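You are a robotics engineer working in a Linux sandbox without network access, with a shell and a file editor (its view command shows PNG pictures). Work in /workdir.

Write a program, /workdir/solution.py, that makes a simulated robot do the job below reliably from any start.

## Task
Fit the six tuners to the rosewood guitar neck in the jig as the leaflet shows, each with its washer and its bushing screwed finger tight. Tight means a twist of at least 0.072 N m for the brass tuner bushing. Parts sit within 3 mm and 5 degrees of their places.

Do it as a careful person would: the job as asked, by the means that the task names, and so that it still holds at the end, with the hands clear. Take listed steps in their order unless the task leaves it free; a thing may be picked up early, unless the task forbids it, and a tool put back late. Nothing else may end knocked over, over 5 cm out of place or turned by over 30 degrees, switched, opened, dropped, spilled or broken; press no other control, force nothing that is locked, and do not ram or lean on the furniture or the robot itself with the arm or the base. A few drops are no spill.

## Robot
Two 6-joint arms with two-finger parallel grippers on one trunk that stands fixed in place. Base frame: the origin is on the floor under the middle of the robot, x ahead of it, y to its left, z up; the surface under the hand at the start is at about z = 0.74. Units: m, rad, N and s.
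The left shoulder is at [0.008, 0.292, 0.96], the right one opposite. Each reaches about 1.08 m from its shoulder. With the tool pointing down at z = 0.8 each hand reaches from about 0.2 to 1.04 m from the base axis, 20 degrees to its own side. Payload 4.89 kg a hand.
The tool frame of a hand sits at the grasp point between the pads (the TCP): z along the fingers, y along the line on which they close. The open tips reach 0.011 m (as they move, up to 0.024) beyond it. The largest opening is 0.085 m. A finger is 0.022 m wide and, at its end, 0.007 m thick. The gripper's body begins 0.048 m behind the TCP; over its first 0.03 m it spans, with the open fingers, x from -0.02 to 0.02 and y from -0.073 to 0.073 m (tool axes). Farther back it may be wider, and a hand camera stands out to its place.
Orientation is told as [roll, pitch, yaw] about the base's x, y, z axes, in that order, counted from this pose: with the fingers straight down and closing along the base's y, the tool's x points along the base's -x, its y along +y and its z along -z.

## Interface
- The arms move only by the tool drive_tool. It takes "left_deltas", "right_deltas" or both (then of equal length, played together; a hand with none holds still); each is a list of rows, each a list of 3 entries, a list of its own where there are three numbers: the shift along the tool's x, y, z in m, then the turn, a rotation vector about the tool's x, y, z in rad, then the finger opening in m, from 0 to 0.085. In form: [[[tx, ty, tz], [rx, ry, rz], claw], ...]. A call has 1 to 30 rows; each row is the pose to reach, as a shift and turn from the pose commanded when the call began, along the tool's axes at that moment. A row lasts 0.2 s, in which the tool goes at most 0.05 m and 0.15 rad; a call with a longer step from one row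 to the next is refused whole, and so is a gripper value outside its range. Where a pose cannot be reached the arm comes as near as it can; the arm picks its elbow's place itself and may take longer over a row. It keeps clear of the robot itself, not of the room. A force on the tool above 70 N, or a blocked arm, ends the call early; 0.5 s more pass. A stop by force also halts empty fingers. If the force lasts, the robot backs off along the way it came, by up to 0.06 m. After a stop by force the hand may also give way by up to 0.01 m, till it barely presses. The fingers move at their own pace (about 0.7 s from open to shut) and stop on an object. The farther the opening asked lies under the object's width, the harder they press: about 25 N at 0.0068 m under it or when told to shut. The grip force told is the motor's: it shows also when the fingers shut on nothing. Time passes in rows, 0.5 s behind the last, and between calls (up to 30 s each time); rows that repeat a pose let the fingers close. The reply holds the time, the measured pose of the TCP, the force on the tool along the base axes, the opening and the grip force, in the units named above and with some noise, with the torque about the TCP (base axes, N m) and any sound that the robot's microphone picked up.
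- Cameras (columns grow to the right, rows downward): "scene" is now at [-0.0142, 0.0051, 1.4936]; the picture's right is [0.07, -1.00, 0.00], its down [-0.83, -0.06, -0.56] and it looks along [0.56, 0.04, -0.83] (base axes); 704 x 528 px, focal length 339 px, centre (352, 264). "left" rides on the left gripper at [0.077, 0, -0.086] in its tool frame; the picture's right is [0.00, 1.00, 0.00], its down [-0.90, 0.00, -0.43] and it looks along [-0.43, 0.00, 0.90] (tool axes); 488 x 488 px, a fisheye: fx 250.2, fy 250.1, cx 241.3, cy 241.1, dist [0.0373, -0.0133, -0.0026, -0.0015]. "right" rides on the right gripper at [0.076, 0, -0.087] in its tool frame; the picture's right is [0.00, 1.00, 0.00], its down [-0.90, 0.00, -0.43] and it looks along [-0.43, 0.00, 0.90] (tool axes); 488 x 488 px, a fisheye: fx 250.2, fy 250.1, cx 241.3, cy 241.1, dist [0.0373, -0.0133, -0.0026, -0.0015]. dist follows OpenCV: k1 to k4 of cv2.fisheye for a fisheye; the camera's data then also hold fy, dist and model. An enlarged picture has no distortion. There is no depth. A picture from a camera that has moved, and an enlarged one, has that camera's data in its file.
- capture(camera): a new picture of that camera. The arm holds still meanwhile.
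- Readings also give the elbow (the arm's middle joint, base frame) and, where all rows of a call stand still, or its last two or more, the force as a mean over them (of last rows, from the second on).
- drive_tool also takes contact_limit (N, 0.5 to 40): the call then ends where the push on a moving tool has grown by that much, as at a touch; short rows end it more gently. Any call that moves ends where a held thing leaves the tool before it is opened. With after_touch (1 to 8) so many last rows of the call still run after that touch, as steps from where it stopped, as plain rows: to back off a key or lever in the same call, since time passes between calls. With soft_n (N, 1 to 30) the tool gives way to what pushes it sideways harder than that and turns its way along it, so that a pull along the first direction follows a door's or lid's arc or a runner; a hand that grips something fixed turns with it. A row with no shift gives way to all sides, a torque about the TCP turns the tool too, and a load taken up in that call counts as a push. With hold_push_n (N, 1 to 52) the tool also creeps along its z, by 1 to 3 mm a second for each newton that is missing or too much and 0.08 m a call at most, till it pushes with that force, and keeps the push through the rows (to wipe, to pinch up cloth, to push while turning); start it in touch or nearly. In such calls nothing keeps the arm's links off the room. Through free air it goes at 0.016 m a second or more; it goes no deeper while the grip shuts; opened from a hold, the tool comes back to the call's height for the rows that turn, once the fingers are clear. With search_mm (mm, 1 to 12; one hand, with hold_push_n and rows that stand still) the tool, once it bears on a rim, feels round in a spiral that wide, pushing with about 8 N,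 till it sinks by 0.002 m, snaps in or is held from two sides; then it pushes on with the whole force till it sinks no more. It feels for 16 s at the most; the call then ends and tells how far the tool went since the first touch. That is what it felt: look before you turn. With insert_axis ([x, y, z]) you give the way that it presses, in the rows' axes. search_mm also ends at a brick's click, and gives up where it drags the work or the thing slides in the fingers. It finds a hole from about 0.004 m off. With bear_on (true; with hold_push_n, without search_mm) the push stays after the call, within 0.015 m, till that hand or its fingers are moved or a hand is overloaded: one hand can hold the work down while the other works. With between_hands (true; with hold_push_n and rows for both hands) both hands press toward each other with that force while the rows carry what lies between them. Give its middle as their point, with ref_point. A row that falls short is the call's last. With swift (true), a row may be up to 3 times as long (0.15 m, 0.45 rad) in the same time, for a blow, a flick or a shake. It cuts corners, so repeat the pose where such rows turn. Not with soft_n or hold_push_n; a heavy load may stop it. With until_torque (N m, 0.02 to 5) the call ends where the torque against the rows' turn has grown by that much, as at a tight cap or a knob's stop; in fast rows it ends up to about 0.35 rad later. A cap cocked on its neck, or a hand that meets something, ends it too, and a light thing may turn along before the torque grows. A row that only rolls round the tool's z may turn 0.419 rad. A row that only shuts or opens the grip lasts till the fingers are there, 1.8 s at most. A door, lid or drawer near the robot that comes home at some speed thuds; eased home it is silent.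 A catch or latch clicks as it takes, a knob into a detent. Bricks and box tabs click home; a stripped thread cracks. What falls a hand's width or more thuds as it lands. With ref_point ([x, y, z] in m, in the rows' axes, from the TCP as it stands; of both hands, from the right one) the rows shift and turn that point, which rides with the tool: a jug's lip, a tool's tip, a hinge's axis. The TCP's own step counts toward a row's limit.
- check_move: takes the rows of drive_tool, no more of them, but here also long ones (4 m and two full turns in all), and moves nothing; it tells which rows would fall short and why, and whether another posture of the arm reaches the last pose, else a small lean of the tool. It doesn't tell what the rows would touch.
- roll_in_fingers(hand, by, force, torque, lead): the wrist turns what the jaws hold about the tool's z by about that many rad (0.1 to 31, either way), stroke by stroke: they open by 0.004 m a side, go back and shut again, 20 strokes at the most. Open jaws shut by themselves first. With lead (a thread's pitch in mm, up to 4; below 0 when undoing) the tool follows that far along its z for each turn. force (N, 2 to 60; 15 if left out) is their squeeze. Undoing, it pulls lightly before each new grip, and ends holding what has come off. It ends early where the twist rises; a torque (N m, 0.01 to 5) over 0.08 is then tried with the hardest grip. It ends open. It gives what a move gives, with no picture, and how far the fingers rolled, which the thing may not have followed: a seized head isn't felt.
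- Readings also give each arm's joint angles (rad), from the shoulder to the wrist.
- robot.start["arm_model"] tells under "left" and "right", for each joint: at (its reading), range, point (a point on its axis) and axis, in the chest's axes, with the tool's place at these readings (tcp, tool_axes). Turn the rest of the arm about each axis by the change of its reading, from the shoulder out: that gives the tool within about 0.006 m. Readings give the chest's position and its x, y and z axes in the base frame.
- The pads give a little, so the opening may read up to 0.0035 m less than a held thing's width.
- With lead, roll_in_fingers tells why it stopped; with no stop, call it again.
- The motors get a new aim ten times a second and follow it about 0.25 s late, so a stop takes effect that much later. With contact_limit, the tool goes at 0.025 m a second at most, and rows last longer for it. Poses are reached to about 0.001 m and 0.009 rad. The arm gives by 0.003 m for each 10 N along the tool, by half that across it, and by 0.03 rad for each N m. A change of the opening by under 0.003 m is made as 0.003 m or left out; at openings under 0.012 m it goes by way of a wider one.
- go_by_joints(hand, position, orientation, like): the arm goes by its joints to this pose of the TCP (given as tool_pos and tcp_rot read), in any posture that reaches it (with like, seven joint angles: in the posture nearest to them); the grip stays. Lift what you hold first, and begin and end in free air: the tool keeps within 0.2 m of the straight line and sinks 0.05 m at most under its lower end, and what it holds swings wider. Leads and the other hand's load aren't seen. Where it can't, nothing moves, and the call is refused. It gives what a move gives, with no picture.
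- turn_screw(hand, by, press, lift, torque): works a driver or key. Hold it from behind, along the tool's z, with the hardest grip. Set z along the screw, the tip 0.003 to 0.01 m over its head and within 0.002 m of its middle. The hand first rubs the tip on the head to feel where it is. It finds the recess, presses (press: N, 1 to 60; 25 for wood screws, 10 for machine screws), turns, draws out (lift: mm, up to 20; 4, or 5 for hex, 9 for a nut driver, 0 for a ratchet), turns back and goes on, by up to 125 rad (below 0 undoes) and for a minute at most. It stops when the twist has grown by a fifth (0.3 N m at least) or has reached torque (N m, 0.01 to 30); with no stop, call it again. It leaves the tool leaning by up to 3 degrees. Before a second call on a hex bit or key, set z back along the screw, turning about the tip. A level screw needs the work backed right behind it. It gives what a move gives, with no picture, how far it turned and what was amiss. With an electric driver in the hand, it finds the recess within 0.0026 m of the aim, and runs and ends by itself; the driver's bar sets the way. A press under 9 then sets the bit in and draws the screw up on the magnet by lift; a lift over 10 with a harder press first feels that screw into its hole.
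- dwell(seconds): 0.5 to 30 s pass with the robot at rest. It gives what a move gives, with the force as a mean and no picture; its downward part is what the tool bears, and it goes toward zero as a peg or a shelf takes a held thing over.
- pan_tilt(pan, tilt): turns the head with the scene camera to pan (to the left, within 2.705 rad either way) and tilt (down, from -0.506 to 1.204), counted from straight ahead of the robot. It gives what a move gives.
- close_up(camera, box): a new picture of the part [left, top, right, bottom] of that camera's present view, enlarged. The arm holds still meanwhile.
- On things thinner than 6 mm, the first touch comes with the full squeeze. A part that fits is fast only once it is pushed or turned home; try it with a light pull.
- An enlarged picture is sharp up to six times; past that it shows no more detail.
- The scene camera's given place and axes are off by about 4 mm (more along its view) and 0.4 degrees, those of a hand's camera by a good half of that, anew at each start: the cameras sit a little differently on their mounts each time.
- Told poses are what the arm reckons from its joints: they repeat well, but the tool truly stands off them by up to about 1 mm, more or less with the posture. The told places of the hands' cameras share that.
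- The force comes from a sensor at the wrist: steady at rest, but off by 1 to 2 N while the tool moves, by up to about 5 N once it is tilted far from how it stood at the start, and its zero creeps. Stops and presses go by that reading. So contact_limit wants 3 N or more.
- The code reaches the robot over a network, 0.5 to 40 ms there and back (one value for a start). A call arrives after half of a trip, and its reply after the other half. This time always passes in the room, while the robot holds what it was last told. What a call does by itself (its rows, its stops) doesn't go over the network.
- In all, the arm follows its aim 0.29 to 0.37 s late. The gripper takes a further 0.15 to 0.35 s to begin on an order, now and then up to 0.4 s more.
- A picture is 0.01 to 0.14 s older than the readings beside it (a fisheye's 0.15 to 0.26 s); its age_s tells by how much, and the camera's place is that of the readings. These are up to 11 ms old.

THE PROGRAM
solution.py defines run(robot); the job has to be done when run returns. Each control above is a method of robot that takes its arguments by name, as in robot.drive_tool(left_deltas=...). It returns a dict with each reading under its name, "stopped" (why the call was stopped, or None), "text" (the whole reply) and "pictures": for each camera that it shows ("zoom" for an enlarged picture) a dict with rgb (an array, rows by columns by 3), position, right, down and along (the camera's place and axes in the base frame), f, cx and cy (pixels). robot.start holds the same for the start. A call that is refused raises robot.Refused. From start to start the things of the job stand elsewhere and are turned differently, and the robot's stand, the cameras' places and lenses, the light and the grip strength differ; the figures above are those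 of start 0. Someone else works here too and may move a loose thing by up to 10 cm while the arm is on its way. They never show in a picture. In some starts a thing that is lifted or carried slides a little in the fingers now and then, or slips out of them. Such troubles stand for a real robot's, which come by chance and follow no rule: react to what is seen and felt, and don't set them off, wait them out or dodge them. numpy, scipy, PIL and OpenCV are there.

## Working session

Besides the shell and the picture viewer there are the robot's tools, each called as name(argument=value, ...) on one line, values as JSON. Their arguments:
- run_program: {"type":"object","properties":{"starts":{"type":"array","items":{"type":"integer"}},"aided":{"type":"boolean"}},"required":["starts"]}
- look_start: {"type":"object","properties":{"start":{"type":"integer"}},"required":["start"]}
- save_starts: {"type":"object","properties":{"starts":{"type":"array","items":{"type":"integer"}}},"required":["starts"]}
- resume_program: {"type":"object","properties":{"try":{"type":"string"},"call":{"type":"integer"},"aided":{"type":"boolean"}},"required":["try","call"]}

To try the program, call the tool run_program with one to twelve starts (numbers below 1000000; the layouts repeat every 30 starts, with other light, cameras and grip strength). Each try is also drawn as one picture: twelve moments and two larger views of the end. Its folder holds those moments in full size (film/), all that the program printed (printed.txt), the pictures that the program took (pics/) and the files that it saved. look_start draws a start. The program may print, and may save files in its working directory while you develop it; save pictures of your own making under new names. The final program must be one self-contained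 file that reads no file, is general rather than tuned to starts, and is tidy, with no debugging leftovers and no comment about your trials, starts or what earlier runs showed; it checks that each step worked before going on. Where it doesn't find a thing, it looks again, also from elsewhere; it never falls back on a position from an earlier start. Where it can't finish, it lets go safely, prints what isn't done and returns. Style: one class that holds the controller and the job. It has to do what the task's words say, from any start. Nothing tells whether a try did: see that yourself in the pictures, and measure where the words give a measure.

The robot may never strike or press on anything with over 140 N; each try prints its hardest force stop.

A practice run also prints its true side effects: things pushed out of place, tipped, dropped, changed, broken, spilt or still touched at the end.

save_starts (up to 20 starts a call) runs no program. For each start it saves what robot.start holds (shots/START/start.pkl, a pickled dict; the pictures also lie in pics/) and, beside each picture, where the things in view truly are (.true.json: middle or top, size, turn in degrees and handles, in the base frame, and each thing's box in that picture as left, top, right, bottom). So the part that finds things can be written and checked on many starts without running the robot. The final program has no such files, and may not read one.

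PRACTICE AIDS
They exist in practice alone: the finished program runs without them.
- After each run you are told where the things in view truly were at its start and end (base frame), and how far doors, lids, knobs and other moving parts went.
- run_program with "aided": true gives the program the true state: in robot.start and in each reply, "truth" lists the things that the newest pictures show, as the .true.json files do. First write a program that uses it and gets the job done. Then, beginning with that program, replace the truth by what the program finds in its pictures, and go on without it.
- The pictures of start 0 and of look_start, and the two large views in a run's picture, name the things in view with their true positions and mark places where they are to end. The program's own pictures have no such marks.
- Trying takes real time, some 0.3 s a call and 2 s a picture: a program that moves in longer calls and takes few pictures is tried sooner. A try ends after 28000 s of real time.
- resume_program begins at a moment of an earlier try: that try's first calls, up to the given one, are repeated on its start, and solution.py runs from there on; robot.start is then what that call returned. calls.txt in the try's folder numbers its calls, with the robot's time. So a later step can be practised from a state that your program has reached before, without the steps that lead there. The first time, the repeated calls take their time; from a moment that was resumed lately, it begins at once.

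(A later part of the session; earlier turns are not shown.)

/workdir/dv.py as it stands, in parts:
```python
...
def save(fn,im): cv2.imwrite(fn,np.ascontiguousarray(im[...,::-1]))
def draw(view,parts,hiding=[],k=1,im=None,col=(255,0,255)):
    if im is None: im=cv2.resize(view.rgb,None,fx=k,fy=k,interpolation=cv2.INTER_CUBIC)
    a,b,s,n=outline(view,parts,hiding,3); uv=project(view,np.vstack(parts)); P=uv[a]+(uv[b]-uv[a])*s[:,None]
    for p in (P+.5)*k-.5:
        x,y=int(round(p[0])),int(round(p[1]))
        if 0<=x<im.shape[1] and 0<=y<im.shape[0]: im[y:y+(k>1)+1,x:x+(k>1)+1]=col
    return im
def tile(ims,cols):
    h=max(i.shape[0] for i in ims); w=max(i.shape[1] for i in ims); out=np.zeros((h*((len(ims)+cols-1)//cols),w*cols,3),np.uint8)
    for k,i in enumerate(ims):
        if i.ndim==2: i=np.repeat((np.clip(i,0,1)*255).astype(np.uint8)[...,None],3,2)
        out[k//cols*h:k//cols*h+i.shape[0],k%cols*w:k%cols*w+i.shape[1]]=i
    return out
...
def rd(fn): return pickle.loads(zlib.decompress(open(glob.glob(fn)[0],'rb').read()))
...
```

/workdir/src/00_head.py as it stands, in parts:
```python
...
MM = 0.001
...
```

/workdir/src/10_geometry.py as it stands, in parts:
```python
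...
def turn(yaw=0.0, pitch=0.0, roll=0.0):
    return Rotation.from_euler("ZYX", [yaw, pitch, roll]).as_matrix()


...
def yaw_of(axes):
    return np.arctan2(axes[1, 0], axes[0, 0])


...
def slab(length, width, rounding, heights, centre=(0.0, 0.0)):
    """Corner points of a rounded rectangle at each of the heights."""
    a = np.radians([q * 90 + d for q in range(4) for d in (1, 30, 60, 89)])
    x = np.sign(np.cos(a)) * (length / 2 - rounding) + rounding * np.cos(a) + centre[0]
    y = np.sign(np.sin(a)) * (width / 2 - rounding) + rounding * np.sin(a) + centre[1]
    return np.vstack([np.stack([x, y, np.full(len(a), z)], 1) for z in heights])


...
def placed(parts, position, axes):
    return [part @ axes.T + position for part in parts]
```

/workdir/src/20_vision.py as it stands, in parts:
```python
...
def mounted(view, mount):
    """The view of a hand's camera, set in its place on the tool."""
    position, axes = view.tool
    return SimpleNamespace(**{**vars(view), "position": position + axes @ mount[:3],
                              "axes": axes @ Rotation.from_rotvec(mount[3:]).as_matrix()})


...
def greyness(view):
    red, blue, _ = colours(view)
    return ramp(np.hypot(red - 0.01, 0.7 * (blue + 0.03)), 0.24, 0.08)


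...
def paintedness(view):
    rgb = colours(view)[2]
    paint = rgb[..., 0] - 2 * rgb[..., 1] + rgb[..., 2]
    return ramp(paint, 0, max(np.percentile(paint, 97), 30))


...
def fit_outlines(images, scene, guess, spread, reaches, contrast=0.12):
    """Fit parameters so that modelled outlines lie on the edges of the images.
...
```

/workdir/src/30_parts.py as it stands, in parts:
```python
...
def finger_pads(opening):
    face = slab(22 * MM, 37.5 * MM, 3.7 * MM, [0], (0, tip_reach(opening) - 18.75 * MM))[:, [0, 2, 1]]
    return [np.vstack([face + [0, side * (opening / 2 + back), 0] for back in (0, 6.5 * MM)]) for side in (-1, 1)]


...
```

run_program(starts=[0,1,21,2])

```text
start 0: the program ran to its end; ended at 45 s after 36 calls; force stops 0; side effects: none; picture: runs/009_start0/film.png
truly, at the start (base frame, m): rosewood guitar neck middle [0.614, -0.071, 0.783], turned -90.0 degrees; bass side tuner middle [0.599, 0.339, 0.768], turned -39.0 degrees; tuner washer middle [0.394, -0.05, 0.758], turned -90.0 degrees; bass side tuner middle [0.4, 0.371, 0.768], turned -179.0 degrees; tuner washer middle [0.394, -0.094, 0.758], turned -90.0 degrees; bass side tuner middle [0.408, 0.252, 0.768], turned 21.0 degrees; tuner washer middle [0.394, -0.138, 0.758], turned -90.0 degrees; treble side tuner middle [0.346, 0.239, 0.768], turned -103.0 degrees; tuner washer middle [0.394, -0.182, 0.758], turned -90.0 degrees; treble side tuner middle [0.346, 0.345, 0.768], turned 105.0 degrees; tuner washer middle [0.394, -0.226, 0.758], turned -90.0 degrees; treble side tuner middle [0.347, 0.396, 0.768], turned -92.0 degrees; tuner washer middle [0.394, -0.27, 0.758], turned -90.0 degrees; brass tuner bushing middle [0.394, 0.18, 0.755], turned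 171.0 degrees; brass tuner bushing middle [0.421, -0.08, 0.755], turned 1.0 degrees; brass tuner bushing middle [0.372, 0.068, 0.755], turned -153.0 degrees
truly, at the end (base frame, m): rosewood guitar neck middle [0.614, -0.071, 0.783], turned -90.0 degrees; bass side tuner middle [0.599, 0.339, 0.768], turned -39.0 degrees; tuner washer middle [0.394, -0.05, 0.758], turned -90.0 degrees; bass side tuner middle [0.4, 0.371, 0.768], turned -179.0 degrees; tuner washer middle [0.394, -0.094, 0.758], turned -90.0 degrees; bass side tuner middle [0.408, 0.252, 0.768], turned 21.0 degrees; tuner washer middle [0.394, -0.138, 0.758], turned -90.0 degrees; treble side tuner middle [0.346, 0.239, 0.768], turned -103.0 degrees; tuner washer middle [0.394, -0.182, 0.758], turned -90.0 degrees; treble side tuner middle [0.346, 0.345, 0.768], turned 105.0 degrees; tuner washer middle [0.394, -0.226, 0.758], turned -90.0 degrees; treble side tuner middle [0.347, 0.396, 0.768], turned -92.0 degrees; tuner washer middle [0.394, -0.27, 0.758], turned -90.0 degrees; brass tuner bushing middle [0.394, 0.18, 0.755], turned 171.0 degrees; brass tuner bushing middle [0.421, -0.08, 0.755], turned 1.0 degrees; brass tuner bushing middle [0.372, 0.068, 0.755], turned -153.0 degrees

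start 1: the program ran to its end; ended at 45 s after 36 calls; force stops 0; side effects: none; picture: runs/009_start1/film.png
truly, at the start (base frame, m): rosewood guitar neck middle [0.514, -0.071, 0.783], turned -90.0 degrees; bass side tuner middle [0.418, 0.326, 0.768], turned 113.0 degrees; tuner washer middle [0.294, -0.05, 0.758], turned -90.0 degrees; bass side tuner middle [0.357, 0.279, 0.768], turned 32.0 degrees; tuner washer middle [0.294, -0.094, 0.758], turned -90.0 degrees; bass side tuner middle [0.281, 0.263, 0.768], turned -88.0 degrees; tuner washer middle [0.294, -0.138, 0.758], turned -90.0 degrees; treble side tuner middle [0.233, 0.393, 0.768], turned 92.0 degrees; tuner washer middle [0.294, -0.182, 0.758], turned -90.0 degrees; treble side tuner middle [0.252, 0.343, 0.768], turned 70.0 degrees; tuner washer middle [0.294, -0.226, 0.758], turned -90.0 degrees; treble side tuner middle [0.493, 0.375, 0.768], turned -178.0 degrees; tuner washer middle [0.294, -0.27, 0.758], turned -90.0 degrees; brass tuner bushing middle [0.251, 0.123, 0.755], turned -130.0 degrees; brass tuner bushing middle [0.274, 0.16, 0.755], turned -83.0 degrees; brass tuner bushing middle [0.258, 0.084, 0.755], turned -80.0 degrees
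truly, at the end (base frame, m): rosewood guitar neck middle [0.514, -0.071, 0.783], turned -90.0 degrees; bass side tuner middle [0.418, 0.326, 0.768], turned 113.0 degrees; tuner washer middle [0.294, -0.05, 0.758], turned -90.0 degrees; bass side tuner middle [0.357, 0.279, 0.768], turned 32.0 degrees; tuner washer middle [0.294, -0.094, 0.758], turned -90.0 degrees; bass side tuner middle [0.281, 0.263, 0.768], turned -88.0 degrees; tuner washer middle [0.294, -0.138, 0.758], turned -90.0 degrees; treble side tuner middle [0.233, 0.393, 0.768], turned 92.0 degrees; tuner washer middle [0.294, -0.182, 0.758], turned -90.0 degrees; treble side tuner middle [0.252, 0.343, 0.768], turned 70.0 degrees; tuner washer middle [0.294, -0.226, 0.758], turned -90.0 degrees; treble side tuner middle [0.493, 0.375, 0.768], turned -178.0 degrees; tuner washer middle [0.294, -0.27, 0.758], turned -90.0 degrees; brass tuner bushing middle [0.251, 0.123, 0.755], turned -130.0 degrees; brass tuner bushing middle [0.274, 0.16, 0.755], turned -83.0 degrees; brass tuner bushing middle [0.258, 0.084, 0.755], turned -80.0 degrees

start 21: the program ran to its end; ended at 43 s after 36 calls; force stops 0; side effects: none; picture: runs/009_start21/film.png
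truly, at the start (base frame, m): rosewood guitar neck middle [0.914, -0.021, 0.783], turned -90.0 degrees; bass side tuner middle [0.9, 0.365, 0.768], turned -179.0 degrees; tuner washer middle [0.694, 0.0, 0.758], turned -90.0 degrees; bass side tuner middle [0.758, 0.371, 0.768], turned 155.0 degrees; tuner washer middle [0.694, -0.044, 0.758], turned -90.0 degrees; bass side tuner middle [0.713, 0.304, 0.768], turned -2.0 degrees; tuner washer middle [0.694, -0.088, 0.758], turned -90.0 degrees; treble side tuner middle [0.7, 0.435, 0.768], turned 136.0 degrees; tuner washer middle [0.694, -0.132, 0.758], turned -90.0 degrees; treble side tuner middle [0.843, 0.362, 0.768], turned -134.0 degrees; tuner washer middle [0.694, -0.176, 0.758], turned -90.0 degrees; treble side tuner middle [0.841, 0.31, 0.768], turned 89.0 degrees; tuner washer middle [0.694, -0.22, 0.758], turned -90.0 degrees; brass tuner bushing middle [0.63, -0.112, 0.755], turned 157.0 degrees; brass tuner bushing middle [0.682, 0.135, 0.755], turned -134.0 degrees; brass tuner bushing middle [0.608, 0.14, 0.746], turned -94.0 degrees
truly, at the end (base frame, m): rosewood guitar neck middle [0.914, -0.021, 0.783], turned -90.0 degrees; bass side tuner middle [0.9, 0.365, 0.768], turned -179.0 degrees; tuner washer middle [0.694, 0.0, 0.758], turned -90.0 degrees; bass side tuner middle [0.758, 0.371, 0.768], turned 155.0 degrees; tuner washer middle [0.694, -0.044, 0.758], turned -90.0 degrees; bass side tuner middle [0.713, 0.304, 0.768], turned -2.0 degrees; tuner washer middle [0.694, -0.088, 0.758], turned -90.0 degrees; treble side tuner middle [0.7, 0.435, 0.768], turned 136.0 degrees; tuner washer middle [0.694, -0.132, 0.758], turned -90.0 degrees; treble side tuner middle [0.843, 0.362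, 0.768], turned -134.0 degrees; tuner washer middle [0.694, -0.176, 0.758], turned -90.0 degrees; treble side tuner middle [0.841, 0.31, 0.768], turned 89.0 degrees; tuner washer middle [0.694, -0.22, 0.758], turned -90.0 degrees; brass tuner bushing middle [0.63, -0.112, 0.755], turned 157.0 degrees; brass tuner bushing middle [0.682, 0.135, 0.755], turned -134.0 degrees; brass tuner bushing middle [0.608, 0.14, 0.746], turned -94.0 degrees

start 2: the program ran to its end; ended at 45 s after 36 calls; force stops 0; side effects: none; picture: runs/009_start2/film.png
truly, at the start (base frame, m): rosewood guitar neck middle [0.814, -0.021, 0.783], turned -90.0 degrees; bass side tuner middle [0.533, 0.289, 0.768], turned 145.0 degrees; tuner washer middle [0.594, 0.0, 0.758], turned -90.0 degrees; bass side tuner middle [0.545, 0.434, 0.768], turned -46.0 degrees; tuner washer middle [0.594, -0.044, 0.758], turned -90.0 degrees; bass side tuner middle [0.609, 0.319, 0.768], turned 29.0 degrees; tuner washer middle [0.594, -0.088, 0.758], turned -90.0 degrees; treble side tuner middle [0.674, 0.443, 0.768], turned 81.0 degrees; tuner washer middle [0.594, -0.132, 0.758], turned -90.0 degrees; treble side tuner middle [0.83, 0.33, 0.768], turned 37.0 degrees; tuner washer middle [0.594, -0.176, 0.758], turned -90.0 degrees; treble side tuner middle [0.828, 0.429, 0.768], turned -158.0 degrees; tuner washer middle [0.594, -0.22, 0.758], turned -90.0 degrees; brass tuner bushing middle [0.611, 0.266, 0.755], turned -32.0 degrees; brass tuner bushing middle [0.522, 0.137, 0.755], turned -157.0 degrees; brass tuner bushing middle [0.53, 0.048, 0.755], turned -9.0 degrees
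truly, at the end (base frame, m): rosewood guitar neck middle [0.814, -0.021, 0.783], turned -90.0 degrees; bass side tuner middle [0.533, 0.289, 0.768], turned 145.0 degrees; tuner washer middle [0.594, 0.0, 0.758], turned -90.0 degrees; bass side tuner middle [0.545, 0.434, 0.768], turned -46.0 degrees; tuner washer middle [0.594, -0.044, 0.758], turned -90.0 degrees; bass side tuner middle [0.609, 0.319, 0.768], turned 29.0 degrees; tuner washer middle [0.594, -0.088, 0.758], turned -90.0 degrees; treble side tuner middle [0.674, 0.443, 0.768], turned 81.0 degrees; tuner washer middle [0.594, -0.132, 0.758], turned -90.0 degrees; treble side tuner middle [0.83, 0.33, 0.768], turned 37.0 degrees; tuner washer middle [0.594, -0.176, 0.758], turned -90.0 degrees; treble side tuner middle [0.828, 0.429, 0.768], turned -158.0 degrees; tuner washer middle [0.594, -0.22, 0.758], turned -90.0 degrees; brass tuner bushing middle [0.611, 0.266, 0.755], turned -32.0 degrees; brass tuner bushing middle [0.522, 0.137, 0.755], turned -157.0 degrees; brass tuner bushing middle [0.53, 0.048, 0.755], turned -9.0 degrees
```

```bash
cd /workdir && ls runs/009_start0 runs/009_start0/dbg; cat > cal3.py <<'E'
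from dv import *
def study(s,usef=True,free=False,show=None):
    plates,fing,m0,pos,axes=rd(f'runs/009_start{s}/dbg/cal.pkl')
    if not usef: fing=[]
    ims=[-paintedness(v) for v in plates]+[greyness(v) for v in fing]
    def scene(x):
        pk=[slab(x[10],x[11],.7*MM,[0],(i*x[12],j*x[13])) for i in(-1,1) for j in(-1,0,1)]
        out=[(mounted(v,x[:6]),placed(pk,x[6:9],turn(x[9])),v.hand) for v in plates]
        for v in fing:
            out.append((mounted(v,x[:6]),placed([p+x[15:18] for p in finger_pads(v.opening+x[14])],*v.tool),v.hand[2:]))
        return out
    g=[*m0,*pos,yaw_of(axes),.022,.021,.0255,.044,0,0,0,0]
    e=1e-6
    x,sh=fit_outlines(ims,scene,g,[.003]*3+[.005]*3+[.008]*3+[.02]+[.0005]*2+[.0005 if free else e]*2+[.0005]+[.001 if free else e]*3,np.array([6,5,4,2,1,.6,.4,.4,.4])*MM)
    print(s,'mount',np.round((x-g)[:6]*1000,2),'plate',np.round(x[6:10]*1000,2),np.round(x[10:]*1000,2),np.round(sh,2))
    if show: save(show,tile([draw(*q) for q in scene(x)],4))
    # residual plate position per view
    r=[]
    for k,v in enumerate(plates):
        sc=lambda y:[scene(np.r_[x[:6],y,x[9:]])[k]]
        y,_=fit_outlines([ims[k]],sc,x[6:9],[.002]*3,[.001,.0004,.0004]); r.append(np.round((y-x[6:9])*1000,2))
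    print('    ',*r)
for s in(0,1,2,21): study(s,True,True,'v/a.png' if s==1 else None)
E
python3 cal3.py
```

```text
runs/009_start0:
calls.txt
dbg
film
film.png
pics
printed.txt
solution.py
trace.txt

runs/009_start0/dbg:
0006.view
0009.view
0013.view
0018.view
0022.view
0026.view
0030.view
0033.view
0036.view
cal.pkl
0 mount [-4.86 -1.18  0.86  3.62 -5.1   2.28] plate [486.97 152.98 777.46   1.21] [21.81 20.93 25.41 43.99  0.74 -0.14  0.1  -0.5 ] [1.   0.99 1.   1.   0.97 0.97 0.13 0.36]
     [-0.02 -0.06  0.11] [-0.08 -0.01 -0.24] [-0.01  0.03 -0.06] [-0.    0.16  0.24] [-0.   -0.14 -0.32] [ 0.18 -0.03  0.01]
1 mount [ 3.05 -1.62 -0.27  1.25  2.11 -1.4 ] plate [387.09 153.36 775.57   2.92] [21.62 20.87 25.38 44.01  0.58  0.44 -0.06 -0.06] [1.   1.   1.   1.   0.97 0.89 0.18 0.35]
     [ 0.01 -0.12  0.12] [-0.    0.11 -0.31] [-0.04  0.03 -0.  ] [ 0.02 -0.01  0.05] [-0.15  0.02 -0.02] [ 0.08 -0.    0.21]
2 mount [-0.36  1.87  2.82  3.31  3.29  1.06] plate [687.12 203.33 776.06   0.6 ] [21.81 20.93 25.42 43.99  0.69  0.28 -0.1  -0.51] [1.   1.   1.   1.   1.   1.   0.13 0.33]
     [ 0.01 -0.07  0.02] [ 0.03  0.09 -0.15] [-0.07 -0.02 -0.06] [ 0.03 -0.02 -0.06] [-0.13  0.08  0.01] [-0.01 -0.03  0.26]
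21 mount [-3.89 -2.77  5.54  1.64  0.74  1.33] plate [786.82 202.99 775.85  -0.06] [21.91 20.95 25.47 44.02  0.85  0.25 -0.06 -0.59] [1.   0.97 1.   1.   1.   1.   0.15 0.37]
     [0.08 0.   0.03] [-0.18 -0.01  0.  ] [-0.03  0.02 -0.33] [0.02 0.04 0.05] [ 0.01 -0.09  0.16] [-0.01  0.06  0.03]
```

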